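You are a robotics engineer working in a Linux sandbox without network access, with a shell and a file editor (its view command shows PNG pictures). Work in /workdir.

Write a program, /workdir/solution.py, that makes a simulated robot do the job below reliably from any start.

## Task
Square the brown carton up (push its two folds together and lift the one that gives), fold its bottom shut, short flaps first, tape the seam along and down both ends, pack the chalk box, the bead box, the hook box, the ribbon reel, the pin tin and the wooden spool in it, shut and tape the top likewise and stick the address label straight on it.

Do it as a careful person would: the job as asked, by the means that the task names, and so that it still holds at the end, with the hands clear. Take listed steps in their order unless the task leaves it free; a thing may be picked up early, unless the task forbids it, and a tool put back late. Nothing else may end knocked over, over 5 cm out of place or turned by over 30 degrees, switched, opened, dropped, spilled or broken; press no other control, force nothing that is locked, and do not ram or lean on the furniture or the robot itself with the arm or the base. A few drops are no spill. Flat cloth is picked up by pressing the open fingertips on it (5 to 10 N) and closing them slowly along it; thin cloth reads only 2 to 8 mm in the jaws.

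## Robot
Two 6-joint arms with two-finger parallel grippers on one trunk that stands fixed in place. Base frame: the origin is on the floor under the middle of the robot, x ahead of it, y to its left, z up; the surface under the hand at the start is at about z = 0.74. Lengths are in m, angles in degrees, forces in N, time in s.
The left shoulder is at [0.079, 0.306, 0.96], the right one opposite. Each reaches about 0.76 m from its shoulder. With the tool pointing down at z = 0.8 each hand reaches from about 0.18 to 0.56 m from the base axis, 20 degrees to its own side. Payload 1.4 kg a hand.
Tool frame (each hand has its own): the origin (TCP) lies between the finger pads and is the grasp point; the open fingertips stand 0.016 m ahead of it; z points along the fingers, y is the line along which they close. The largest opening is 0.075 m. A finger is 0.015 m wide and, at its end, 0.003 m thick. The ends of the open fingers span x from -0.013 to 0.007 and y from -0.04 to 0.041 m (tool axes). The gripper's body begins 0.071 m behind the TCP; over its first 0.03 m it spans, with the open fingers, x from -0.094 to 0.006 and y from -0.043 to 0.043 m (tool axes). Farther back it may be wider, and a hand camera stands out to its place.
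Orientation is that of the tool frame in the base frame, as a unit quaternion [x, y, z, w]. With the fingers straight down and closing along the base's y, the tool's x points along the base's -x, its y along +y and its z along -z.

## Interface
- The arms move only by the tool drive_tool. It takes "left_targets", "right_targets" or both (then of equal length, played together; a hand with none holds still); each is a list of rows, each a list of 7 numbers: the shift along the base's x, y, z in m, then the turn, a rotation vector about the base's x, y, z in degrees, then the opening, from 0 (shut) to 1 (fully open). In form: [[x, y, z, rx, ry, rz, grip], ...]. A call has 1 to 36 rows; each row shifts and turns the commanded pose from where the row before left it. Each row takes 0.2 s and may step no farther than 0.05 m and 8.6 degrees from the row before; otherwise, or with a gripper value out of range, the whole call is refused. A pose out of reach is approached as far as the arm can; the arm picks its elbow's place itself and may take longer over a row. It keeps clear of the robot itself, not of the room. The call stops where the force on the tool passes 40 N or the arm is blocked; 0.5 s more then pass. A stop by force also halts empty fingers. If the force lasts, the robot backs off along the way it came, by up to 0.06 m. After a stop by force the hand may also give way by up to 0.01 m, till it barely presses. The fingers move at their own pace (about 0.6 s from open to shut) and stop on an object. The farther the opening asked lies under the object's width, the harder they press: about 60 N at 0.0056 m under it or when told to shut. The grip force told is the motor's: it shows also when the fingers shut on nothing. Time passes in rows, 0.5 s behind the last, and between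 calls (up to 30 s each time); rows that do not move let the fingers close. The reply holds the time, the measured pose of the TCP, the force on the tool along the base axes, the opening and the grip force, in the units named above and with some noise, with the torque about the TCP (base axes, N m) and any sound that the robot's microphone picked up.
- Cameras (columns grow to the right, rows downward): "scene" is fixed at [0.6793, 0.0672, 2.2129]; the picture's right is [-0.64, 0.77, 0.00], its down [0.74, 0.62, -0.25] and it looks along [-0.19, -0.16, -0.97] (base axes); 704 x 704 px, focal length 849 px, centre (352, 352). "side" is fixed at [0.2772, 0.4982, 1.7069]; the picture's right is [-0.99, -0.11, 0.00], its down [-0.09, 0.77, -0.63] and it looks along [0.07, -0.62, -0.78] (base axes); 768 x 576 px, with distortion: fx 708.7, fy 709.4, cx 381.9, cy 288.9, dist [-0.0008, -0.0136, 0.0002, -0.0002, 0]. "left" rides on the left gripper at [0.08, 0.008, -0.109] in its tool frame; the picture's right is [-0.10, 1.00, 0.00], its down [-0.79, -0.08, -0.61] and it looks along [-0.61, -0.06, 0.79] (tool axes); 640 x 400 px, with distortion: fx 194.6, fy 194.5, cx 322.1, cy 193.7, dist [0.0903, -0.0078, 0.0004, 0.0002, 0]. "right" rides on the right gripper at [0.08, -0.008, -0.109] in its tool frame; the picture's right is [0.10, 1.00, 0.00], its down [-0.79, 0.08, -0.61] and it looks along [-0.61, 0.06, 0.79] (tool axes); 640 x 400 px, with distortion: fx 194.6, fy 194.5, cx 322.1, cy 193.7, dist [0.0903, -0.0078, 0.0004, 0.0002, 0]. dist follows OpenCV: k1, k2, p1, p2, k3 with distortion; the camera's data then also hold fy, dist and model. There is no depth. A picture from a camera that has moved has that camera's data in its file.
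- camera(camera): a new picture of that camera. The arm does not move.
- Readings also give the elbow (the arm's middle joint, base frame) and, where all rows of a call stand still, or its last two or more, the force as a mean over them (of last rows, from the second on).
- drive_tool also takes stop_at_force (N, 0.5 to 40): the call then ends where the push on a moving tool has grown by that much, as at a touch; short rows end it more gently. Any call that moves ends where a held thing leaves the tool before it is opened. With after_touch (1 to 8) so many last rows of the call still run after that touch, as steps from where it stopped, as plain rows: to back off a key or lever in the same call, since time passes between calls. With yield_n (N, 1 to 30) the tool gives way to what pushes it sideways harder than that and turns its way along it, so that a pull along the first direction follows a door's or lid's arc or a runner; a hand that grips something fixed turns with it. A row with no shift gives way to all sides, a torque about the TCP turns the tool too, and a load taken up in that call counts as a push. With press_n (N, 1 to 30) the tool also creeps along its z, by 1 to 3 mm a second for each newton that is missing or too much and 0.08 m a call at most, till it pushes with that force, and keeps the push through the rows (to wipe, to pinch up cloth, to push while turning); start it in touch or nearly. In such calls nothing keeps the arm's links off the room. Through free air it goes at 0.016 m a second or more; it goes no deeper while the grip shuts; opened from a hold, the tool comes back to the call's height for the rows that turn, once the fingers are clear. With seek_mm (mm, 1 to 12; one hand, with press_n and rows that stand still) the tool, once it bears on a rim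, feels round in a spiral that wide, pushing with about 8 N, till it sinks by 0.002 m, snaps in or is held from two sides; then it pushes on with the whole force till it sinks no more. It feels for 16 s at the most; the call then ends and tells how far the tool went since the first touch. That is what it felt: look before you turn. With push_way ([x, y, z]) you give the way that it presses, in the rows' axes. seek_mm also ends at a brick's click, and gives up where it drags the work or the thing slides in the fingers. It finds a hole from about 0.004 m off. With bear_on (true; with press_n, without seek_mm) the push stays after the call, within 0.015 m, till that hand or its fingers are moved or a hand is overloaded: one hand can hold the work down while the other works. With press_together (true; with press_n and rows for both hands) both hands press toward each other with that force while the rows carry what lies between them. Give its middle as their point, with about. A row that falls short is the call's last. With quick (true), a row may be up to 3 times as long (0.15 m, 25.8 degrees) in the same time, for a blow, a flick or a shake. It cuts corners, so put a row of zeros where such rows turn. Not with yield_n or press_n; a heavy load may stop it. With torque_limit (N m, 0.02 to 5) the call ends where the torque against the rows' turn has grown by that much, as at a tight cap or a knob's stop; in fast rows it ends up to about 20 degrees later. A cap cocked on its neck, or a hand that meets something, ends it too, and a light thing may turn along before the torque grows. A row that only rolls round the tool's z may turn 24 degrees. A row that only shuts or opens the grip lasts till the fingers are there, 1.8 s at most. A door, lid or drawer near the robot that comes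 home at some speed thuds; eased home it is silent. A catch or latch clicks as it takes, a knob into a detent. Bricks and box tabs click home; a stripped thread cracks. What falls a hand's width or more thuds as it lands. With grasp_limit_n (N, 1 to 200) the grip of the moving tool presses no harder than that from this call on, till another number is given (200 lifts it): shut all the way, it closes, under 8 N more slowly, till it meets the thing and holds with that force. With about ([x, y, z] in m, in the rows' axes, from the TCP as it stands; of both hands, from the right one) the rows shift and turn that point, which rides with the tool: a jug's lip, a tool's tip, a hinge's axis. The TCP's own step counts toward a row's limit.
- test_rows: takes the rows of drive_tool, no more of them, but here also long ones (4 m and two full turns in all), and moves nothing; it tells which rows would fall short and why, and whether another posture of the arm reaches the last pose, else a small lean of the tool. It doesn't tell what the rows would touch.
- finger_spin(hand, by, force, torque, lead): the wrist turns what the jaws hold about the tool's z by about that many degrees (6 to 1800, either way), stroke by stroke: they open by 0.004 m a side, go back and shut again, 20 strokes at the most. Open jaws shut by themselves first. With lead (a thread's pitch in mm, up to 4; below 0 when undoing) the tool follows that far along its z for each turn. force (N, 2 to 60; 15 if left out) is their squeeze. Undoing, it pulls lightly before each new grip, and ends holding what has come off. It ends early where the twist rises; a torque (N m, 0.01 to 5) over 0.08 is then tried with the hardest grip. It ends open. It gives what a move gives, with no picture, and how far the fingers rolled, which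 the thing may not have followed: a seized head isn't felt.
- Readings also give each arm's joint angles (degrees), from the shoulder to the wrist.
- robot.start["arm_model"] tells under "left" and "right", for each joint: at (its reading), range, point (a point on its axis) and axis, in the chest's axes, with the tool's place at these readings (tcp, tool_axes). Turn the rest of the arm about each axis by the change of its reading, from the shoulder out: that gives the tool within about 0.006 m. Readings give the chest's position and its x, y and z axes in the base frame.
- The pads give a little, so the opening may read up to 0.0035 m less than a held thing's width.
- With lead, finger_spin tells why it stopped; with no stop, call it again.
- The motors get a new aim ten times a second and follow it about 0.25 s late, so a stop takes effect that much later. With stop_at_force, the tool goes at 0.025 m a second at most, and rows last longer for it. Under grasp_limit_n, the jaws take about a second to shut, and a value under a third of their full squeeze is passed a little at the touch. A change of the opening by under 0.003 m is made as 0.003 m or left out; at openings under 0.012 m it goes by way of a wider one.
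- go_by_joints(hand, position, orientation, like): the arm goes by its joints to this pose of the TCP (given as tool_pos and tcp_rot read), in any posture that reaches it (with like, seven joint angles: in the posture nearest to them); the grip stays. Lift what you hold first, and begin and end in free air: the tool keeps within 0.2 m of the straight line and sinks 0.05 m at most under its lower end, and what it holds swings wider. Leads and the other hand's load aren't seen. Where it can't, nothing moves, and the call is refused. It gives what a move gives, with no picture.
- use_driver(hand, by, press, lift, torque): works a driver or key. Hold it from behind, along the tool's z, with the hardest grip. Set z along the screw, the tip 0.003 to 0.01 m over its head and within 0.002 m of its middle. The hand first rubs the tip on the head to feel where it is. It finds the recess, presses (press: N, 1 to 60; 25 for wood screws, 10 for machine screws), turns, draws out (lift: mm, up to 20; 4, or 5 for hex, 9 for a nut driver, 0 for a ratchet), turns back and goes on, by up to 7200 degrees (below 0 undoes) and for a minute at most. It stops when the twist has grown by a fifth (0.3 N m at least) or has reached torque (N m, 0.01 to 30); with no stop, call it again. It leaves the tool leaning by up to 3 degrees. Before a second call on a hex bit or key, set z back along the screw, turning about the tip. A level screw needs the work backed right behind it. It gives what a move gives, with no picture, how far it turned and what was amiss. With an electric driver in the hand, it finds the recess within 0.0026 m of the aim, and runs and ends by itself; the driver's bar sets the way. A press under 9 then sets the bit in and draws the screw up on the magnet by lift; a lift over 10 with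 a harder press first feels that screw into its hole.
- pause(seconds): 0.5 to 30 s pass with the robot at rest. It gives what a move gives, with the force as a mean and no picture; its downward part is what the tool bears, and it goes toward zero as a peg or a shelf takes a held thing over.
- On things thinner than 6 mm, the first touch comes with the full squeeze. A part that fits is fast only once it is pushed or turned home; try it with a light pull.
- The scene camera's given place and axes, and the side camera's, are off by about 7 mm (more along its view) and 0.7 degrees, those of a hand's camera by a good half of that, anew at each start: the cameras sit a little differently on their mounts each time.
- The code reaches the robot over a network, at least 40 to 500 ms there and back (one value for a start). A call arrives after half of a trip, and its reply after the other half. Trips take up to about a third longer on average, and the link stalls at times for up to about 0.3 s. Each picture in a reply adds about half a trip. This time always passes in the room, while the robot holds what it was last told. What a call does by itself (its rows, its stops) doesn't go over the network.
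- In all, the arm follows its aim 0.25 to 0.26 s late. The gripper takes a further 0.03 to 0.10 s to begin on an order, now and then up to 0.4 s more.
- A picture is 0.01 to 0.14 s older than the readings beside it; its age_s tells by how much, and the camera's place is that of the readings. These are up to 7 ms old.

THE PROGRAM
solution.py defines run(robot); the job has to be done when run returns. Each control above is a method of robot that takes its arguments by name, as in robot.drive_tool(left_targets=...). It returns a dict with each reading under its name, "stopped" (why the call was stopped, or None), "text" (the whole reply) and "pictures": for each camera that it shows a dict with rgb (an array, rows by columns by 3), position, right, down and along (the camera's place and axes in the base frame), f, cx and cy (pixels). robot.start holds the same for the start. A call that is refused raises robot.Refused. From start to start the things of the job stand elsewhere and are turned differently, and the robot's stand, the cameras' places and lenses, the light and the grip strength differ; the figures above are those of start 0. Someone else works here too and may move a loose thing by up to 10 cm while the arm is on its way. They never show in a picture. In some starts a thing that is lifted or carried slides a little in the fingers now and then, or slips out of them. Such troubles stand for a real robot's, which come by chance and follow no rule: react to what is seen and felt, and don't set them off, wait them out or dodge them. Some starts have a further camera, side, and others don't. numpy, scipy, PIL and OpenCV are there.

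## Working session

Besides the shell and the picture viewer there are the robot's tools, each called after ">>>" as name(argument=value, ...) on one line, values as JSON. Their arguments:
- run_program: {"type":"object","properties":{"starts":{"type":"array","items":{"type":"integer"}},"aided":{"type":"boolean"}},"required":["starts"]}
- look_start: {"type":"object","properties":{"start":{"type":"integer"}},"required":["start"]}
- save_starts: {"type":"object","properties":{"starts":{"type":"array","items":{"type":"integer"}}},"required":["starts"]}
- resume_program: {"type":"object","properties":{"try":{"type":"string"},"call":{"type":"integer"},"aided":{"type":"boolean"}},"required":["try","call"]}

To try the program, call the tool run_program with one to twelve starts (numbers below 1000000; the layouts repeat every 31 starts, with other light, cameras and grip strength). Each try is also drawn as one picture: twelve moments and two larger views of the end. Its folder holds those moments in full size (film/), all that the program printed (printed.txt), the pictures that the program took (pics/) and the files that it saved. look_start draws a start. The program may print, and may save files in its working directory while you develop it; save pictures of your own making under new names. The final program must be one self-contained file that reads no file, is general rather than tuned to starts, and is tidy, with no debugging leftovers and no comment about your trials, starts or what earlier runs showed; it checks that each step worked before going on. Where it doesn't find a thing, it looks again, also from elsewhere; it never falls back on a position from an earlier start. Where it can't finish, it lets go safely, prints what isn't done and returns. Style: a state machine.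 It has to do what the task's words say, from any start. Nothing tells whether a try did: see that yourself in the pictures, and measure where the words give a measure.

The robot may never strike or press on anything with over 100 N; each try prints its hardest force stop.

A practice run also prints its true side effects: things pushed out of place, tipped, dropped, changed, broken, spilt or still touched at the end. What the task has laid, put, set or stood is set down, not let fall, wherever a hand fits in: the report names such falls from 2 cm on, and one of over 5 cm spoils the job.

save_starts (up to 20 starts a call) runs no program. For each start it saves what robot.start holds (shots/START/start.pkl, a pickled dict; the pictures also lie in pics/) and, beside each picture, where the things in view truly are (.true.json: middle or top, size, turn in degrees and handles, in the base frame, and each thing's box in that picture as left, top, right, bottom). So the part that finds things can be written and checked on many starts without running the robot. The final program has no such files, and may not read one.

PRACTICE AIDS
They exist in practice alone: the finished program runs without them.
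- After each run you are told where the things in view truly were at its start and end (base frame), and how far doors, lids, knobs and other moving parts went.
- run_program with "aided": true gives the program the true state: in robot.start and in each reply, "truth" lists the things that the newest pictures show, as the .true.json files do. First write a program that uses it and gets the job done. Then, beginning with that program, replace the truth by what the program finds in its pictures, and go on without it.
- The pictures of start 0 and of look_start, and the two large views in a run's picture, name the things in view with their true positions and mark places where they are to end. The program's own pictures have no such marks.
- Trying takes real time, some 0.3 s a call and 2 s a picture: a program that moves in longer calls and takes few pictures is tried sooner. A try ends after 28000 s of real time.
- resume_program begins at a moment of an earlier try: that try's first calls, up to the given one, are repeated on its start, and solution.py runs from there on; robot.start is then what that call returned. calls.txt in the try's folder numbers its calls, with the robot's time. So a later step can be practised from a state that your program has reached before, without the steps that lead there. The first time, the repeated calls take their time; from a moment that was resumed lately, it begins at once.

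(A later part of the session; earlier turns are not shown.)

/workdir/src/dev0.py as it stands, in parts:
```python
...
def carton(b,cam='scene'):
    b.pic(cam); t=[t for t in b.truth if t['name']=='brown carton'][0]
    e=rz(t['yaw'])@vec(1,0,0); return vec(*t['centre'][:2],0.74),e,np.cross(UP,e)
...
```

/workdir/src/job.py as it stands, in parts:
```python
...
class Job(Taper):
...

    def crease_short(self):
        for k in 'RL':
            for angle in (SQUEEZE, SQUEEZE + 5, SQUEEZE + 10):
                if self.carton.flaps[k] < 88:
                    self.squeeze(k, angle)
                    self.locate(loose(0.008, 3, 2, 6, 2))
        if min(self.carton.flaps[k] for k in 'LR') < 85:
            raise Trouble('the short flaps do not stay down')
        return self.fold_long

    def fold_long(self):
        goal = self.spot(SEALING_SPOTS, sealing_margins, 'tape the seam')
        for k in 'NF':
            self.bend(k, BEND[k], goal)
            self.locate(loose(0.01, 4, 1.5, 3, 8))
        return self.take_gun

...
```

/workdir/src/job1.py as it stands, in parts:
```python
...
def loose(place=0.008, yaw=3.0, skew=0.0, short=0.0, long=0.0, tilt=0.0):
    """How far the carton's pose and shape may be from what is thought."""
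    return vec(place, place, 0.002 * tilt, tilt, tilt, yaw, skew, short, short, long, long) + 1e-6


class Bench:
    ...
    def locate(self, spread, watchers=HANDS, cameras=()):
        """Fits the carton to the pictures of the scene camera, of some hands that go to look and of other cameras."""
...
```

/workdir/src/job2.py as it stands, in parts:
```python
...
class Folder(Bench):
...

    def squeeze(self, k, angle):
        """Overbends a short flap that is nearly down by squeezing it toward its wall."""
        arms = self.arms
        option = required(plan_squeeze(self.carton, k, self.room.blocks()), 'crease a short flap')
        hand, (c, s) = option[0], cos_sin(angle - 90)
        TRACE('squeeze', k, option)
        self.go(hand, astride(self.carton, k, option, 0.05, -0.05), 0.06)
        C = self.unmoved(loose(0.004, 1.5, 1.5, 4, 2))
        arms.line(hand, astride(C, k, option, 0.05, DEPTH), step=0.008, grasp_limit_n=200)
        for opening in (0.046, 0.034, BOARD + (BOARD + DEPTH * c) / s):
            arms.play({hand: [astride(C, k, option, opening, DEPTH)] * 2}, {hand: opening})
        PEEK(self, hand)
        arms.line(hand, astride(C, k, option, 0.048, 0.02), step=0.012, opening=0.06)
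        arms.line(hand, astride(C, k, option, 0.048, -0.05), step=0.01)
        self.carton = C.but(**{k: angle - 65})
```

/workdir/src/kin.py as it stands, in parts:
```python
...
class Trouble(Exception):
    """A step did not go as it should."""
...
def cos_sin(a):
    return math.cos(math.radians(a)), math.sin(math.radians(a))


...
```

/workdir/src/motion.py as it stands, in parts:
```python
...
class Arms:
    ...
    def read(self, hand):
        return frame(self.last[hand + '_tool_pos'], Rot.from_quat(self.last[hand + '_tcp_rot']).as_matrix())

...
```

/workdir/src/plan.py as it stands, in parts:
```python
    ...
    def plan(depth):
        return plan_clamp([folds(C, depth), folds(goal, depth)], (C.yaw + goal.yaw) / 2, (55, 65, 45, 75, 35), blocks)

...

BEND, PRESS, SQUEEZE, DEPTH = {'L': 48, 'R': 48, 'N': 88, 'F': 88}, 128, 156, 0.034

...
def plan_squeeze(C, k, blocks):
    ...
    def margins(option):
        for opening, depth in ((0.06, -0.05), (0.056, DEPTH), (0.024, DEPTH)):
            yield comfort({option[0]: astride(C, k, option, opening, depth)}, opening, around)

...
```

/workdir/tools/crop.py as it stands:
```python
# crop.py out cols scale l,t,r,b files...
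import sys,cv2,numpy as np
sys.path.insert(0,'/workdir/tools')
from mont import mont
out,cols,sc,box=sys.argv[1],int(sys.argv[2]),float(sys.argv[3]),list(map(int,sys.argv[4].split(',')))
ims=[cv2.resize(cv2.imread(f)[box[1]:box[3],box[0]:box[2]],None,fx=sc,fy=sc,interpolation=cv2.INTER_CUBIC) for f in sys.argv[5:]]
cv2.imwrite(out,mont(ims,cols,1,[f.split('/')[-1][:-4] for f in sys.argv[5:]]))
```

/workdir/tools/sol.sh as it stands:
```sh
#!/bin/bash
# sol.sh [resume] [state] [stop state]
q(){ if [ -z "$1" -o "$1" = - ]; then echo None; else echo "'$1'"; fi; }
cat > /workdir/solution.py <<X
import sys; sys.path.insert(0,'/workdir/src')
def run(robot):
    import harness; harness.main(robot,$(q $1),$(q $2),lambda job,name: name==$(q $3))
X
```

```bash
cd /workdir && cat src/harness.py src/room.py src/find.py
```

```text
"""dev harness: counts calls, checkpoints, logs fits against the truth"""
import sys,pickle,time,traceback,builtins,os,resource
sys.path.insert(0,'/workdir/src')
import job as J, vision, find
from job import *
np.set_printoptions(suppress=True,linewidth=200)
class Spy:
    def __init__(s,robot,n=0): s.r=robot; s.n=n; s.start=robot.start; s.Refused=robot.Refused; s.truth={}; s.fresh={}; s.t=0; s.pics=0
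    def __getattr__(s,k):
        if k.startswith('__') or k=='r': raise AttributeError(k)
        def call(**kw):
            r=getattr(s.r,k)(**kw); s.n+=1; s.t=r.get('time_s',s.t)
            if k=='camera':
                s.pics+=1; new={t['name'].replace('brown carton','C'):t for t in r.get('truth') or []}; s.truth.update(new); s.fresh.update(new); s.lastpic=(s.pics,kw['camera'])
                r['pictures'][kw['camera']]['id']=s.pics
            else:
                s.fresh={}; f=sys._getframe(1); w=[]
                while f and len(w)<12: w.append('%s:%d'%(f.f_code.co_name,f.f_lineno)) if 'job' in f.f_code.co_filename else None; f=f.f_back
                extra=[l for l in r['text'].split('\n') if not l.startswith(('left_','right_','time','chest')) and 'joints allow' not in l]
                open('log.txt','a').write('%d t%.0f %s %s %s\n'%(s.n,s.t,'<'.join(w[:2]),' '.join('%s%d %s F%s w%.4f'%(h[0].upper(),len(kw[h+'_targets']),r[h+'_tool_pos'],r[h+'_force'],r[h+'_grip_width']) for h in HANDS if h+'_targets' in kw),' '.join(extra)[:200]))
            return r
        return call
    def __reduce__(s): return (int,())
def short(k): return k[2:].replace(' flap','').replace(' bottom','B').replace(' top','T').replace('front','f').replace('back','b').replace('left','l').replace('right','r')
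def told(spy,C=None):
    t=spy.fresh; o=[]
    if 'C' in t:
        c=t['C']; o.append('%s y%s t%s'%(np.round((C.T[:3,3]+(WIDTH*C.g+BOARD/2*C.f if C.sealed else -BOARD/2*C.f)-c['centre'])*1000).astype(int) if C else c['centre'],c.get('yaw'),c.get('tilt')))
    w=[x['now'] if 'back' not in k else 180-x['now'] for k,x in t.items() if 'wall' in k and 'now' in x]
    if w: o.append('sk%.0f'%w[0])
    o+=['%s%.0f'%(short(k),x['now']) for k,x in sorted(t.items()) if 'flap' in k and abs(x['now'])>0.9]
    return ' '.join(o)
def main(robot,resume=None,state=None,stop=None):
    if resume:
        run,n=resume.split('/'); import glob
        job,name=pickle.load(open(glob.glob(f'/workdir/runs/{run}*/state_{n}.pkl')[0],'rb')); spy=Spy(robot,int(n)); job.arms.robot=job.eyes.robot=spy
    else: spy=Spy(robot); job=Job(spy); name='survey'
    builtins.SPY=spy
    class Done(BaseException): pass
    def check(job,st):
        pickle.dump((job,st.__name__),open('state_%d.pkl'%spy.n,'wb')); print('==',st.__name__,'call',spy.n,'t%.0f'%spy.t,'cpu%.0f'%time.process_time())
        if stop and stop(job,st.__name__): raise Done
    builtins.CHECKPOINT=check
    def peek(job,cam='scene'):
        spy.camera(camera=cam); g=spy.fresh.get('red tape gun'); x=''
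        if g and job.hold is not None:
            G=job.arms.pose('right')@inv(job.hold); x='gun err(uvw) %s y%s t%s | est y%.0f t%.0f'%(np.round((apply(inv(G),g['centre'])-(.0937,.0165,0))*1000).astype(int),g.get('yaw'),g.get('tilt'),azimuth(G[:3,0]),math.degrees(math.acos(G[2,2])))
        print('  peek@%d'%spy.n,told(spy,job.carton),x)
    builtins.PEEK=peek
    vi=View.__init__
    def vinit(s,p): vi(s,p); s.id=p.get('id')
    View.__init__=vinit
    fi=Fit.__init__
    def finit(s,shape,spread,views,*a):
        fi(s,shape,spread,views,*a); C=s.shape
        pickle.dump((spy.n,shape,spread,[(v.id,v.T,v.hidden,v.spread,v.pivot) for v in views],C,s.moves,dict(spy.fresh)),open('fits.pkl','ab'))
        if spread[0]>1e-5: print('  fit@%d %s (%.3f %.3f %.0f) sk%.0f %s sup%.2f n%d |'%(spy.n,''.join(v.camera[0] for v in views),*C.middle[:2],C.yaw,C.skew,' '.join('%s%.0f'%kv for kv in C.flaps.items() if abs(kv[1])>0.9),s.support,s.found),told(spy,C))
    Fit.__init__=finit
    import job1
    cal=job1.calibrate
    def cal2(S,m): r=cal(S,m); print('  cal',np.round(r[2]).astype(int),np.round(twist(r[1],m),3)); return r
    job1.calibrate=cal2
    se=find.search
    def search2(view,name,*a,**k):
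        S=se(view,name,*a,**k); t=spy.truth.get({'label':'address label','tape gun':'red tape gun'}.get(name,name))
        e=t and np.round((S.place-(vec(*t['centre'])+(rz(t['yaw'])@vec(-.0937,-.0165,0) if name=='tape gun' else 0)))[:2]*1000).astype(int)
        pickle.dump((spy.n,name,a,k,(view.id,view.T,view.hidden,view.spread,view.pivot),S,t),open('finds.pkl','ab'))
        if S.score<0.7 and name!='rod block' or view.camera!='scene' or (t and np.abs(e).max()>5 and name!='rod block'): print('  see@%d'%spy.n,name,view.camera,'%.2f'%S.score,e,t and STENCILS[name].period and round(wrap(S.yaw-t['yaw'],STENCILS[name].period)))
        return S
    for m in list(sys.modules.values()):
        if getattr(m,'search',None) is se: m.search=search2
    try: job.run(getattr(job,state or name) if not callable(state) else type(job.run)(state,job))
    except Done: pass
    except Exception:
        print(''.join(traceback.format_exc().splitlines(True)[-7:]))
    for c in ('scene','left','right'): spy.camera(camera=c)
    print('END call',spy.n,'t%.0f'%spy.t,'cpu%.0f'%time.process_time(),'mem%d'%(resource.getrusage(0).ru_maxrss/1024),told(spy))
from find import *


# ---------------------------------------------------------------- the room

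class Room:
    """What has been seen on the bench, and the blocks that the arms have to keep clear of.

    The bench's frame has its origin at the table's front edge, where the side wall meets it."""

    LANDMARKS = {'tape gun': frame((0.122, 0.133, 0), rz(8)), 'rod block': frame((0.257, 0.983, 0))}

    def __init__(self):
        self.seen = {}
        self.bench = None

    def anchor(self):
        """Places the bench by the landmarks that were seen."""
        names = [n for n in self.LANDMARKS if n in self.seen]
        seen, known = [self.seen[n].T for n in names], [self.LANDMARKS[n] for n in names]
        yaw = azimuth(seen[-1][:3, 0]) - azimuth(known[-1][:3, 0])
        spans = [(poses[-1] - poses[0])[:2, 3] for poses in (seen, known)]
        agree = len(names) == 2 and abs(np.linalg.norm(spans[0]) - np.linalg.norm(spans[1])) < 0.025
        if agree and abs(azimuth(spans[0]) - azimuth(spans[1]) - yaw) < 6:
            yaw = azimuth(spans[0]) - azimuth(spans[1])
        self.bench = frame(seen[-1][:3, 3] - rz(yaw) @ known[-1][:3, 3], rz(yaw))
        self.bench[2, 3] = TABLE

    def shapes(self, name):
        T = frame((*self.seen[name].place[:2], TABLE), rz(self.seen[name].yaw))
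        if name == 'sheet':
            return [Block(T @ frame(R=ry(-58)) @ frame((0.146, 0, -0.03)), (0.15, 0.21, 0.033))]
        if name in ITEMS and not STENCILS[name].period:
            size = vec(*ITEMS[name]) * (1, 0.414, 1)
            return [standing(T[:3, 3], yaw, size) for yaw in (0, 45, 90, 135)]
        parts = {'tape gun': [((0.01, 0), (0.13, 0.022, 0.056)), ((0.128, 0.026), (0.1, 0.1, 0.058)),
                              ((0.21, -0.015), (0.075, 0.07, 0.058))],
                 'label': [((0, 0.027), (0.12, 0.118, 0.075)), ((0, -0.03), (0.076, 0.054, 0.075))]}
        return [standing(apply(T, (*p, 0)), self.seen[name].yaw, size) for p, size in parts.get(name) or [((0, 0), ITEMS[name])]]

    def blocks(self, *without):
        if self.bench is None:
            return [standing(p, 0, size) for p, size in (((0.6, 0), (0.85, 2, 0.1)), ((0.5, -0.81), (2, 0.5, 2)),
                                                         ((0.9, 0), (0.5, 2, 0.27)), ((0.8, 0.6), (0.55, 0.95, 0.24)))]
        fixtures = [((0.0, -0.25), (3.0, 0.5, 2.0)), ((0.94, 0.5), (0.5, 3.0, 2.0)),
                    ((0.257, 0.983), (0.24, 0.052, 0.03)), ((0.24, 0.983), (0.18, 0.012, 0.105)),
                    ((0.347, 0.983), (0.045, 0.035, 0.23)), ((0.067, 1.27), (0.03, 0.6, 0.035)),
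                    ((0.25, 1.4), (0.22, 0.7, 0.12)), ((0.58, 1.3), (0.25, 0.54, 0.27))]
        blocks = [standing(apply(self.bench, (*p, 0)), azimuth(self.bench[:3, 0]), size) for p, size in fixtures]
        return blocks + [b for name in self.seen if name not in (*without, 'rod block') for b in self.shapes(name)]

    def inland(self, P):
        """How far behind the table's front edge the points lie at the least."""
        return apply(inv(self.bench), P)[..., 0].min()
from calib import *


# ---------------------------------------------------------------- finding things by their tops

GREY, WHITE, PRINTED, DARK = (-0.08, 0, 0), (0.3, 0, 0), (0.2, 0, 0), (-0.8, -0.05, 0)
BLUE, PURPLE, ORANGE, GREEN = (-0.2, -0.77, 0), (-0.32, -0.11, -0.45), (-0.2, 0.95, 0.13), (-0.3, -0.35, 0.28)
RED, WOOD, BROWN = (-0.45, 0.8, -0.5), (-0.1, 0.46, 0.04), (-0.37, 0.59, 0.06)


def tone(colours):
    return np.tanh(np.asarray(colours, np.float32) * np.float32((1.3, 1.2, 2.0)))


class Stencil:
    """What the top of a thing looks like.

    A part is its middle, its radius or half sizes and its colour; later parts cover earlier ones.
    The table is expected in a border round them. The look repeats after the period, in degrees.
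    A top with a slope rises along its x."""

    def __init__(self, height, period, border, *parts, slope=0):
        self.height, self.period, self.border, self.parts, self.slope = height, period, border, parts, slope
        self.radius = max(np.linalg.norm(np.abs(p) + h) if np.ndim(h) else np.linalg.norm(p) + h for p, h, _ in parts)

    def outside(self, xy):
        """For each part, how far outside of it the points lie."""
        return [(np.abs(xy - p) - h).max(axis=-1) if np.ndim(h) else np.linalg.norm(xy - p, axis=-1) - h
                for p, h, _ in self.parts]

    def paint(self, xy, cell, eye):
        """Tones and weights at points of the level plane as seen from the eye. The thing's sides have no weight."""
        eye, points = eye @ ry(-self.slope), xy @ ry(-self.slope)[:2]
        xy = (eye + (points - eye) * eye[2] / (eye[2] - points[..., 2:]))[..., :2]
        foot = eye[:2] * self.height / max(eye[2], 0.05)
        outside = self.outside(xy)
        tones = np.broadcast_to(tone(GREY), xy.shape[:2] + (3,))
        for d, (_, _, colour) in zip(outside, self.parts):
            share = ramp(-d, -cell, cell)[..., None]
            tones = tones * (1 - share) + tone(colour) * share
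        d = np.min(outside, axis=0)
        sides = np.min([self.outside(xy - s * foot) for s in (0.25, 0.5, 0.75, 1)], axis=(0, 1))
        weights = np.maximum(ramp(-d, -cell, 0), 0.5 * ramp(self.border - d, 0, cell) * ramp(sides, -cell, 0))
        return tones.astype(np.float32), (weights / weights.sum()).astype(np.float32)


def box_top(size, colour):
    half = vec(*size[:2]) / 2
    return Stencil(size[2], 180, 0.01, ((0, 0), half, colour), ((0, 0), half * (0.86, 0.55), PRINTED))


def round_top(height, *rings):
    return Stencil(height, 0, 0.01, *[((0, 0), r, colour) for r, colour in rings])


ITEMS = {'chalk box': (0.056, 0.044, 0.024), 'bead box': (0.05, 0.036, 0.034), 'hook box': (0.058, 0.038, 0.02),
         'ribbon reel': (0.052, 0.052, 0.028), 'pin tin': (0.046, 0.046, 0.026), 'wooden spool': (0.036, 0.036, 0.041)}
STENCILS = {
    'chalk box': box_top(ITEMS['chalk box'], BLUE),
    'bead box': box_top(ITEMS['bead box'], PURPLE),
    'hook box': box_top(ITEMS['hook box'], ORANGE),
    'ribbon reel': round_top(0.028, (0.026, WHITE), (0.0145, GREEN), (0.0045, DARK)),
    'pin tin': round_top(0.026, (0.023, WHITE), (0.0195, RED)),
    'wooden spool': round_top(0.041, (0.018, WOOD), (0.004, DARK)),
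    'label': Stencil(0.075, 360, 0.008, ((0, 0.029), (0.058, 0.054), DARK), ((0, 0), (0.038, 0.057), WHITE),
                     ((0, -0.034), (0.026, 0.01), GREY)),
    'tape gun': Stencil(0.057, 360, 0.012, ((0.01, 0), (0.063, 0.0105), RED), ((0.128, 0.026), 0.053, ORANGE),
                        ((0.128, 0.026), 0.037, RED), ((0.232, -0.035), 0.013, DARK)),
    'rod block': Stencil(0.028, 180, 0.02, ((0, 0), (0.115, 0.025), BROWN)),
    'sheet': Stencil(0.003, 360, 0.02, ((0.05, 0), (0.05, 0.205), PRINTED), ((0.052, 0.1), (0.026, 0.038), BROWN),
                     ((0.047, -0.1), (0.036, 0.05), BROWN), ((0.03, -0.1), (0.018, 0.027), PRINTED), slope=58),
    'flat carton': Stencil(0.008, 180, 0.025, ((0, 0), (0.185, 0.125), BROWN))}


class Sighting:
    """Where a thing's top was seen, how it is turned and how well it matched (up to 1)."""

    def __init__(self, score, place, yaw):
        self.score, self.place, self.yaw = score, place, yaw
        self.T = frame(place, rz(yaw))


def match(view, stencil, centre, reach, yaws, cell, taken=()):
    """The best match of a stencil in the level plane through the centre, within a reach along x and y.

    Places within the taken blocks don't count."""
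    m = math.ceil((stencil.radius + stencil.border) / cell)
    nx, ny = (np.ceil(np.broadcast_to(reach, 2) / cell).astype(int) + m)
    xy = cell * np.stack(np.mgrid[-nx:nx + 1, -ny:ny + 1], axis=-1)
    P = centre + np.dstack([xy, 0 * xy[..., 0]])
    coarse = P[1::3, 1::3].reshape(-1, 3)
    shown, free = (cv2.resize(mask.reshape(P[1::3, 1::3, 0].shape).astype(np.float32), P.shape[1::-1])
                   for mask in (view.shows(coarse), distances(coarse, taken) > 0))
    seen = tone(view.read(cv2.merge([view.light, view.warm, view.green]), view.pixels(P))) * shown[..., None]
    planes, ignored = [*cv2.split(seen), (seen * seen).sum(axis=2)], np.float32((0.97, 0.75, 0.75))
    best, places, free = Sighting(-1.0, centre, 0.0), P[m:-m, m:-m], free[m:-m, m:-m]
    for yaw in yaws:
        R = rz(yaw)
        tones, weights = stencil.paint(xy[nx - m:nx + m + 1, ny - m:ny + m + 1] @ R[:2, :2], cell, (view.T[:3, 3] - centre) @ R)
        pattern = (tones - ignored * (tones * weights[..., None]).sum(axis=(0, 1))) * weights[..., None]
        sums = np.dstack([cv2.matchTemplate(plane, weights, cv2.TM_CCORR) for plane in planes])
        own, power = (pattern * tones).sum(), np.maximum(sums[..., 3] - sums[..., :3] ** 2 @ ignored, 0)
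        score = free * cv2.matchTemplate(seen, pattern, cv2.TM_CCORR) / np.sqrt(own * (power + 0.1 * own))
        i, j = np.unravel_index(score.argmax(), score.shape)
        if score[i, j] > best.score:
            best = Sighting(float(score[i, j]), places[i, j], float(yaw))
    return best


def search(view, name, centre, reach, yaw=0.0, swing=180.0, taken=(), floor=TABLE):
    """Looks for a thing that stands on a level floor, first coarsely and then finely."""
    stencil = STENCILS[name]
    centre, swing = vec(centre[0], centre[1], floor + stencil.height), min(swing, stencil.period / 2)
    cell = float(np.clip(stencil.radius / 16, 0.002, 0.005))
    step = min(15.0, math.degrees(4 * cell / stencil.radius))
    rough = match(view, stencil, centre, reach, yaw + np.arange(-swing, swing + 0.1, step), cell, taken)
    turns = np.linspace(-0.7 * step, 0.7 * step, 11) if stencil.period else [0.0]
    return match(view, stencil, rough.place, 3 * cell, rough.yaw + np.array(turns), cell / 2.5)
```

```bash
cd /workdir && ls runs | tail -5 && cat runs/077*/printed.txt && cat runs/077*/log.txt | cut -c1-220 && ls runs/077*/ runs/077*/pics
```

```text
074_start4
075_start4
076_start16
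076_start4
077_start16
== crease_short call 133 t0 cpu1
    squeeze R ('right', 90, -0.045, 0)
  fit@137 slr (0.418 -0.188 -70) sk87 L68 R70 F-2 sup0.80 n673 | [1 0 0] y-71.0 t90 sk87 bB-2 fB-2 lB68 rB68
  peek@142 [ 2 -4 -1] y-70.0 t90 sk87 fB-2 lB67 rB150 
  fit@148 slr (0.417 -0.188 -70) sk88 L69 R93 F-1 sup0.86 n636 | [0 0 0] y-70.0 t90 sk87 bB-1 fB-2 lB67 rB94
    squeeze L ('right', 90, -0.03, 0)
  fit@153 slr (0.417 -0.189 -70) sk87 L68 R94 F-2 sup0.75 n390 | [ 1 -1  0] y-70.0 t90 sk87 bB-1 fB-2 lB67 rB94
  peek@158 [-2  5  0] y-70.0 t90 sk87 bB-1 fB-2 lB149 
  fit@165 slr (0.418 -0.192 -70) sk88 L92 R84 F-2 sup0.85 n621 | [ 0 -1  0] y-70.0 t90 sk87 bB-1 fB-1 lB90 rB82
    try: job.run(getattr(job,state or name) if not callable(state) else type(job.run)(state,job))
         ~~~~~~~^^^^^^^^^^^^^^^^^^^^^^^^^^^^^^^^^^^^^^^^^^^^^^^^^^^^^^^^^^^^^^^^^^^^^^^^^^^^^^^^^
  File "/workdir/src/job.py", line 107, in run
    state = state()
  File "/workdir/src/job.py", line 72, in crease_short
    raise Trouble('the short flaps do not stay down')
kin.Trouble: the short flaps do not stay down

END call 168 t291 cpu3 mem127 [0.345, -0.214, 0.866] y-70.0 t90 sk87 bB-1 fB-1 lB90 rB82
134 t246 go:36<squeeze:185 R9 [0.4056, -0.2829, 0.9805] F[-0.3, -0.2, 0.8] w0.0605 
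138 t251 squeeze:187<crease_short:69 R11 [0.4045, -0.2841, 0.899] F[0.0, -0.5, 2.8] w0.0605 
139 t252 squeeze:189<crease_short:69 R2 [0.4048, -0.2849, 0.8979] F[-1.5, 0.5, 2.1] w0.0458 
140 t253 squeeze:189<crease_short:69 R2 [0.4057, -0.2884, 0.8975] F[-1.2, 1.0, 2.7] w0.0341 
141 t255 squeeze:189<crease_short:69 R2 [0.4073, -0.2948, 0.8969] F[1.7, 2.6, 2.8] w0.0218 
143 t256 squeeze:191<crease_short:69 R2 [0.4059, -0.2847, 0.9083] F[1.0, 0.6, -0.3] w0.0598 
144 t258 squeeze:192<crease_short:69 R7 [0.4069, -0.2828, 0.979] F[-0.6, -0.7, -0.3] w0.0598 
145 t262 locate:135<crease_short:70 R15 [0.3071, -0.2775, 1.0881] F[1.5, 0.4, 2.1] w0.0598 
149 t268 park:29<go:35 L19 [0.3089, 0.4212, 1.0808] F[-0.6, -0.4, -2.1] w0.0000 
150 t272 go:36<squeeze:185 R14 [0.3588, -0.1068, 0.9805] F[-0.7, -0.5, -0.4] w0.0598 
154 t277 squeeze:187<crease_short:69 R11 [0.3564, -0.1078, 0.8983] F[-0.8, 0.2, 2.6] w0.0598 
155 t278 squeeze:189<crease_short:69 R2 [0.3555, -0.1061, 0.8972] F[0.2, 0.0, 0.7] w0.0463 
156 t279 squeeze:189<crease_short:69 R2 [0.3543, -0.1023, 0.8972] F[0.4, -0.8, 1.5] w0.0341 
157 t280 squeeze:189<crease_short:69 R2 [0.3537, -0.0967, 0.8968] F[2.1, 0.0, 1.5] w0.0223 stopped in row 2 (right hand): the held thing left the tool; the commanded pose is now the measured one
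159 t282 squeeze:191<crease_short:69 R2 [0.3564, -0.1053, 0.9086] F[-0.1, 0.4, -0.1] w0.0605 
160 t284 squeeze:192<crease_short:69 R7 [0.3568, -0.1054, 0.9799] F[-2.0, -0.6, -0.5] w0.0605 
161 t287 locate:135<crease_short:70 L14 [0.3414, 0.046, 1.0941] F[-1.0, 1.3, -0.6] w0.0000 
162 t291 locate:135<crease_short:70 R12 [0.3016, -0.2752, 1.0869] F[0.0, -0.2, -0.4] w0.0605 
runs/077_start16/:
calls.txt
film
film.png
fits.pkl
log.txt
pics
printed.txt
solution.py
state_133.pkl

runs/077_start16/pics:
161_right.json
161_right.png
163_scene.json
163_scene.png
164_left.json
164_left.png
165_right.json
165_right.png
170_right.json
170_right.png
175_scene.json
175_scene.png
176_left.json
176_left.png
177_right.json
177_right.png
180_scene.json
180_scene.png
181_left.json
181_left.png
182_right.json
182_right.png
187_right.json
187_right.png
193_scene.json
193_scene.png
194_left.json
194_left.png
195_right.json
195_right.png
196_scene.json
196_scene.png
197_left.json
197_left.png
198_right.json
198_right.png
```

```bash
cd /workdir && python - <<'E'
import re
p='src/job.py'; s=open(p).read()
old=s[s.index("    def crease_short"):s.index("    def fold_long")]
new='''    def crease_short(self):
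        for k in 'RL':
            self.squeeze(k)
        for k in 'RLRL':
            if self.locate(loose(0.008, 3, 2, 6, 2)).flaps[k] < 86:
                self.squeeze(k)
            elif min(self.carton.flaps[k] for k in 'LR') >= 86:
                return self.fold_long
        raise Trouble('the short flaps do not stay down')

'''
s=s.replace(old,new); open(p,'w').write(s)
p='src/job2.py'; s=open(p).read()
s=s.replace("def squeeze(self, k, angle):","def squeeze(self, k):")
s=s.replace("hand, (c, s) = option[0], cos_sin(angle - 90)","hand = option[0]")
s=s.replace("(0.046, 0.034, BOARD + (BOARD + DEPTH * c) / s)","(0.046, 0.034, 0.022, 0.013)")
s=s.replace("C.but(**{k: angle - 65})","C.but(**{k: 91})")
open(p,'w').write(s)
p='src/plan.py'; s=open(p).read()
s=s.replace("BEND, PRESS, SQUEEZE, DEPTH = {'L': 48, 'R': 48, 'N': 88, 'F': 88}, 128, 156, 0.034","BEND, PRESS, DEPTH = {'L': 48, 'R': 48, 'N': 88, 'F': 88}, 128, 0.034")
s=s.replace("(0.056, DEPTH), (0.024, DEPTH))","(0.056, DEPTH), (0.014, DEPTH))")
open(p,'w').write(s)
E
tools/sol.sh 076_start16/133 - take_gun; cat solution.py
```

```text
import sys; sys.path.insert(0,'/workdir/src')
def run(robot):
    import harness; harness.main(robot,'076_start16/133',None,lambda job,name: name=='take_gun')
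```

>>> resume_program(try="076_start16", call=133, aided=true)

```text
start 16: the program ran to its end; ended at 349 s after 68 calls; force stops 0; side effects: none; picture: runs/078_start16/film.png
truly, at the start (base frame, m): brown carton middle [0.431, -0.122, 0.742], turned -86.0 degrees; chalk box middle [0.266, 0.022, 0.752], turned -166.0 degrees; brown carton inside top [0.387, -0.125, 0.818], turned -86.0 degrees; bead box middle [0.279, 0.111, 0.757], turned 15.0 degrees; hook box middle [0.496, 0.079, 0.75], turned 34.0 degrees; ribbon reel middle [0.31, 0.235, 0.754], turned 18.0 degrees; pin tin middle [0.382, 0.17, 0.753], turned -86.0 degrees; wooden spool middle [0.418, 0.228, 0.76], turned -174.0 degrees; address label middle [0.594, 0.14, 0.815], turned -86.0 degrees; brown carton left bottom flap middle [0.344, -0.093, 0.748], turned to 0.0 degrees (shut 90.0, open 0.0); brown carton front bottom flap middle [0.343, -0.128, 0.742], turned to 0.0 degrees (shut 90.0, open 0.0); spool rod middle [0.377, 0.305, 0.794], turned -86.0 degrees; brown carton left wall middle [0.429, -0.087, 0.748], turned to 2.0 degrees (shut 90.0, open 0.0); brown carton back bottom flap middle [0.353, -0.278, 0.751], turned to 0.0 degrees (shut 90.0, open 0.0); cone holder middle [0.284, 0.294, 0.757], turned -86.0 degrees; spool rod middle [0.418, 0.308, 0.794], turned -86.0 degrees
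truly, at the end (base frame, m): brown carton middle [0.432, -0.256, 0.866], turned -43.0 degrees; chalk box middle [0.266, 0.022, 0.752], turned -166.0 degrees; brown carton inside top [0.485, -0.2, 0.911], turned -43.0 degrees; bead box middle [0.279, 0.111, 0.757], turned 15.0 degrees; hook box middle [0.496, 0.079, 0.75], turned 34.0 degrees; ribbon reel middle [0.31, 0.235, 0.754], turned 18.0 degrees; pin tin middle [0.382, 0.17, 0.753], turned -86.0 degrees; wooden spool middle [0.418, 0.228, 0.76], turned -174.0 degrees; address label middle [0.594, 0.14, 0.815], turned -86.0 degrees; brown carton front bottom flap middle [0.45, -0.237, 0.945], turned to 42.8 degrees (shut 90.0, open 0.0); brown carton left bottom flap middle [0.432, -0.153, 0.914], turned to 89.5 degrees (shut 90.0, open 0.0); brown carton left wall middle [0.406, -0.125, 0.866], turned to 87.4 degrees (shut 90.0, open 0.0); brown carton back bottom flap middle [0.527, -0.164, 0.949], turned to 34.7 degrees (shut 90.0, open 0.0); brown carton right bottom flap middle [0.542, -0.251, 0.914], turned to 88.8 degrees (shut 90.0, open 0.0); brown carton back wall middle [0.542, -0.148, 0.866], turned to 92.6 degrees (shut 90.0, open 0.0); brown carton left top flap middle [0.406, -0.125, 0.782], turned to 0.0 degrees (shut 90.0, open 0.0)
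truly, parts that move: brown carton left bottom flap turns from 90 (shut) to 0 (open) degrees: 0 at the start, 0 to 163.2 on the way, 89.5 at the end; brown carton front bottom flap turns from 90 (shut) to 0 (open) degrees: 0 at the start, -1.5 to 83.8 on the way, 42.8 at the end; brown carton left wall turns from 90 (shut) to 0 (open) degrees: 2 at the start, 2 to 92.4 on the way, 87.4 at the end; brown carton back bottom flap turns from 90 (shut) to 0 (open) degrees: 0 at the start, -1.5 to 69.4 on the way, 34.7 at the end; brown carton right bottom flap turns from 90 (shut) to 0 (open) degrees: 67.5 at the start, 67.5 to 164.3 on the way, 88.8 at the end; brown carton left top flap turns from 90 (shut) to 0 (open) degrees: 0 at the start, 0 to 0 on the way, 0 at the end; brown carton right wall turns from 90 (shut) to 0 (open) degrees: 87.2 at the start, 86.7 to 87.4 on the way, 87.4 at the end; brown carton back wall turns from 90 (shut) to 0 (open) degrees: 92.8 at the start, 87.6 to 93.3 on the way, 92.6 at the end
== crease_short call 133 t0 cpu0
    squeeze R ('right', 90, -0.045, 0)
  fit@137 slr (0.418 -0.188 -70) sk87 L68 R70 F-2 sup0.79 n665 | [1 0 0] y-71.0 t90 sk87 bB-2 fB-2 lB68 rB68
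  peek@143 [ 2 -5 -2] y-70.0 t90 sk87 fB-2 lB67 rB164 
    squeeze L ('right', 90, -0.045, 0)
  fit@150 slr (0.417 -0.189 -70) sk87 L68 R102 F-2 sup0.74 n389 | [0 0 0] y-69.0 t90 sk87 bB-1 fB-2 lB67 rB118
  peek@156 [-2  4  0] y-70.0 t90 sk87 bB-1 fB-2 lB163 
  fit@163 slr (0.415 -0.191 -71) sk88 L94 R94 F-2 sup0.85 n624 | [1 0 0] y-71.0 t90 sk87 bB-1 fB-2 lB93 rB90
== fold_long call 163 t290 cpu2
    goal [ 0.48  -0.2    0.866] -48.0
    bend N ('left', 20, 0.098, 1)
  fit@167 slr (0.414 -0.191 -71) sk88 L94 R91 F-2 sup0.86 n663 | [0 0 0] y-71.0 t90 sk87 bB-1 fB-2 lB93 rB90
    trial [ 0.0028 -0.0003  0.0044  0.5234 -2.3096  0.0201] [-0.5  0.   3. ]
  peek@173 [-86  44 -10] y-47.0 t93 sk88 bB-1 fB84 lB90 rB89 
  fit@181 slr (0.479 -0.208 -49) sk88 L92 R91 N44 F-1 sup0.89 n631 | [1 0 0] y-48.0 t90 sk87 bB-1 fB43 lB90 rB89
    bend F ('left', 20, 0.098, -1)
  fit@185 slr (0.479 -0.207 -49) sk88 L90 R90 N43 F-1 sup0.91 n624 | [1 1 0] y-48.0 t90 sk87 bB-1 fB43 lB90 rB89
    trial [-0.0025 -0.0032  0.0019 -1.6858  0.7816 -0.7383] [-0.8  1.7  2.6]
  peek@191 [-30   8  -5] y-49.0 t74 sk92 bB69 fB43 lB90 rB89 
  fit@198 slr (0.488 -0.202 -43) sk87 L91 R91 N44 F35 sup0.87 n622 | [1 0 0] y-43.0 t90 sk87 bB35 fB43 lB90 rB89
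== take_gun call 198 t346 cpu5
END call 201 t346 cpu5 mem131 [0.432, -0.256, 0.866] y-43.0 t90 sk87 bB35 fB43 lB90 rB89
```

```bash
cd /workdir && ls runs/078_start16/pics | grep png | tr '\n' ' '; cat tools/lc.sh; sed -n '/fold_long/p' runs/078_start16/log.txt | cut -c1-200
```

```text
162_right.png 164_scene.png 165_left.png 166_right.png 172_right.png 178_scene.png 179_left.png 180_right.png 186_right.png 192_scene.png 193_left.png 194_right.png 196_scene.png 197_left.png 198_right.png 204_scene.png 210_scene.png 211_left.png 212_right.png 214_scene.png 215_left.png 216_right.png 222_scene.png 227_scene.png 228_left.png 229_right.png 230_scene.png 231_left.png 232_right.png #!/bin/bash
# cropped montage of the last run's pictures: lc.sh cols scale box [grep pattern] [tail n]
cd /workdir; o=${O:-v/a.png}; rm -f $o; d=${D:-$(ls -d runs/* | sort -V | tail -1)}; echo $d
python3 tools/crop.py $o $1 $2 $3 $(ls $d/pics/*.png | sort -V | grep -v /000_ | grep -E "${4:-.}" | tail -${5:-100})
168 t298 bend:140<fold_long:78 L4 [0.2932, -0.1215, 0.9957] F[-0.6, 0.8, -0.4] w0.0350 
170 t301 bend:143<fold_long:78 L1 [0.2935, -0.1222, 0.996] F[0.3, 0.6, -0.4] w0.0026 
171 t305 bend:150<fold_long:78 L15 [0.3648, -0.1657, 1.0008] F[-0.5, 0.0, 3.0] w0.0026 
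172 t308 bend:156<fold_long:78 L12 [0.3865, -0.1307, 0.9451] F[-2.2, 2.9, 4.8] w0.0026 
174 t310 bend:158<fold_long:78 L8 [0.3733, -0.1496, 0.9786] F[0.9, 0.3, -1.2] w0.0026 
177 t320 locate:135<fold_long:79 L33 [0.372, -0.0354, 1.0511] F[0.2, -0.1, 0.6] w0.0276 
178 t322 locate:135<fold_long:79 R2 [0.363, -0.2799, 1.0881] F[-0.9, 0.4, -2.2] w0.0598 
186 t329 bend:140<fold_long:78 L4 [0.4629, -0.086, 0.9958] F[-0.6, 1.7, -0.3] w0.0346 
188 t331 bend:143<fold_long:78 L1 [0.4642, -0.0865, 0.997] F[1.0, -0.4, -1.8] w0.0026 
189 t333 bend:150<fold_long:78 L6 [0.4443, -0.1032, 0.9956] F[-0.8, 1.7, 2.6] w0.0026 
190 t336 bend:156<fold_long:78 L12 [0.4142, -0.1253, 0.9634] F[1.7, -0.8, 4.5] w0.0026 
192 t339 bend:158<fold_long:78 L8 [0.4314, -0.113, 0.9774] F[1.9, -0.7, -2.1] w0.0026 
195 t346 locate:135<fold_long:79 L18 [0.369, -0.0339, 1.0481] F[-0.7, -0.4, 0.6] w0.0276 
```

View /workdir/runs/078_start16/film.png

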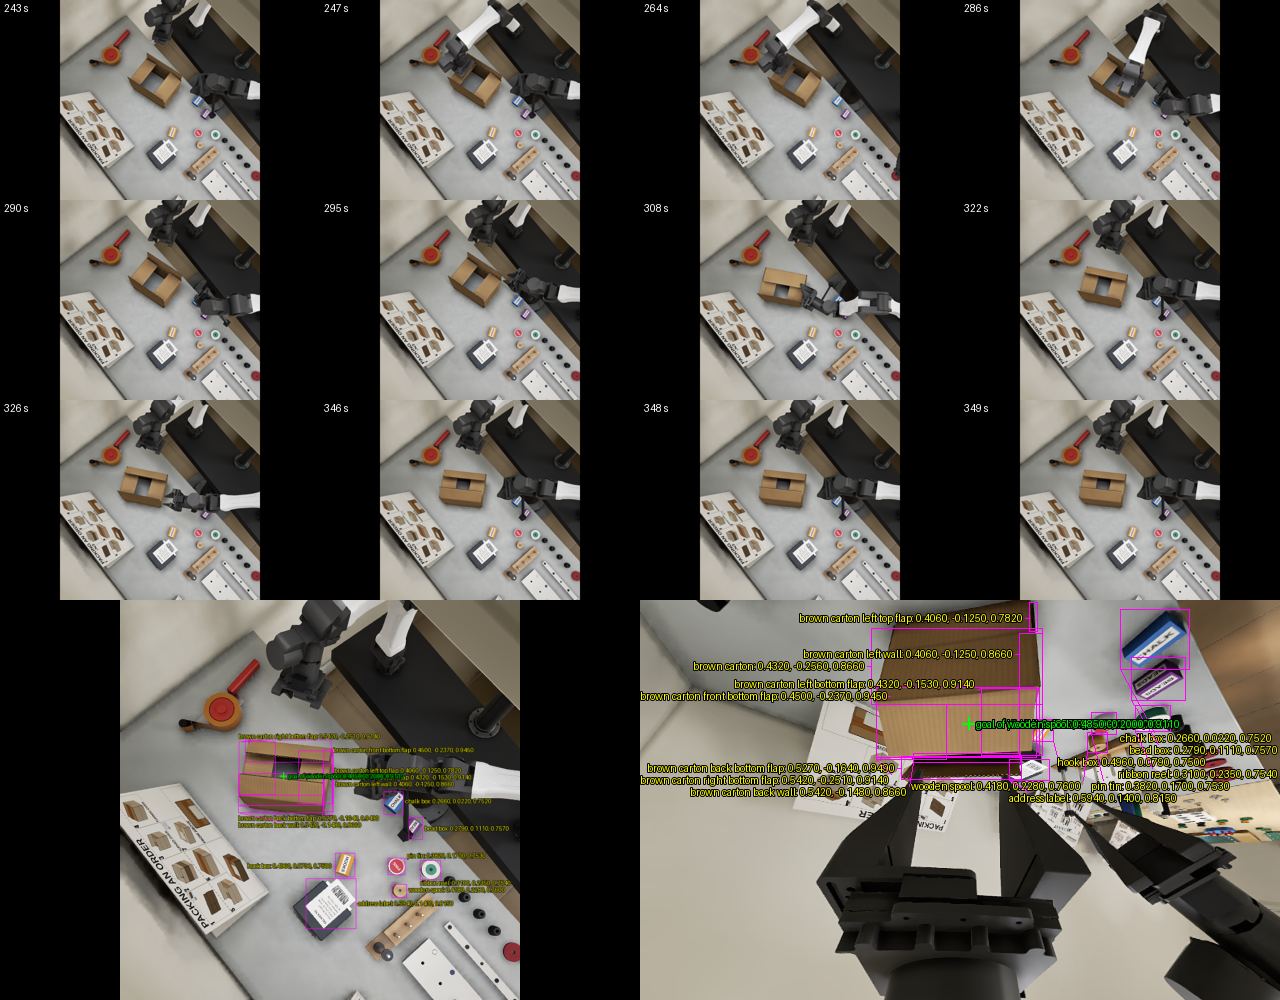

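```bash
cd /workdir && tools/lc.sh 2 1.6 150,180,520,480 '204_scene|222_scene'; tools/sol.sh 078_start16/198 - turn_over
```

```text
runs/078_start16
```

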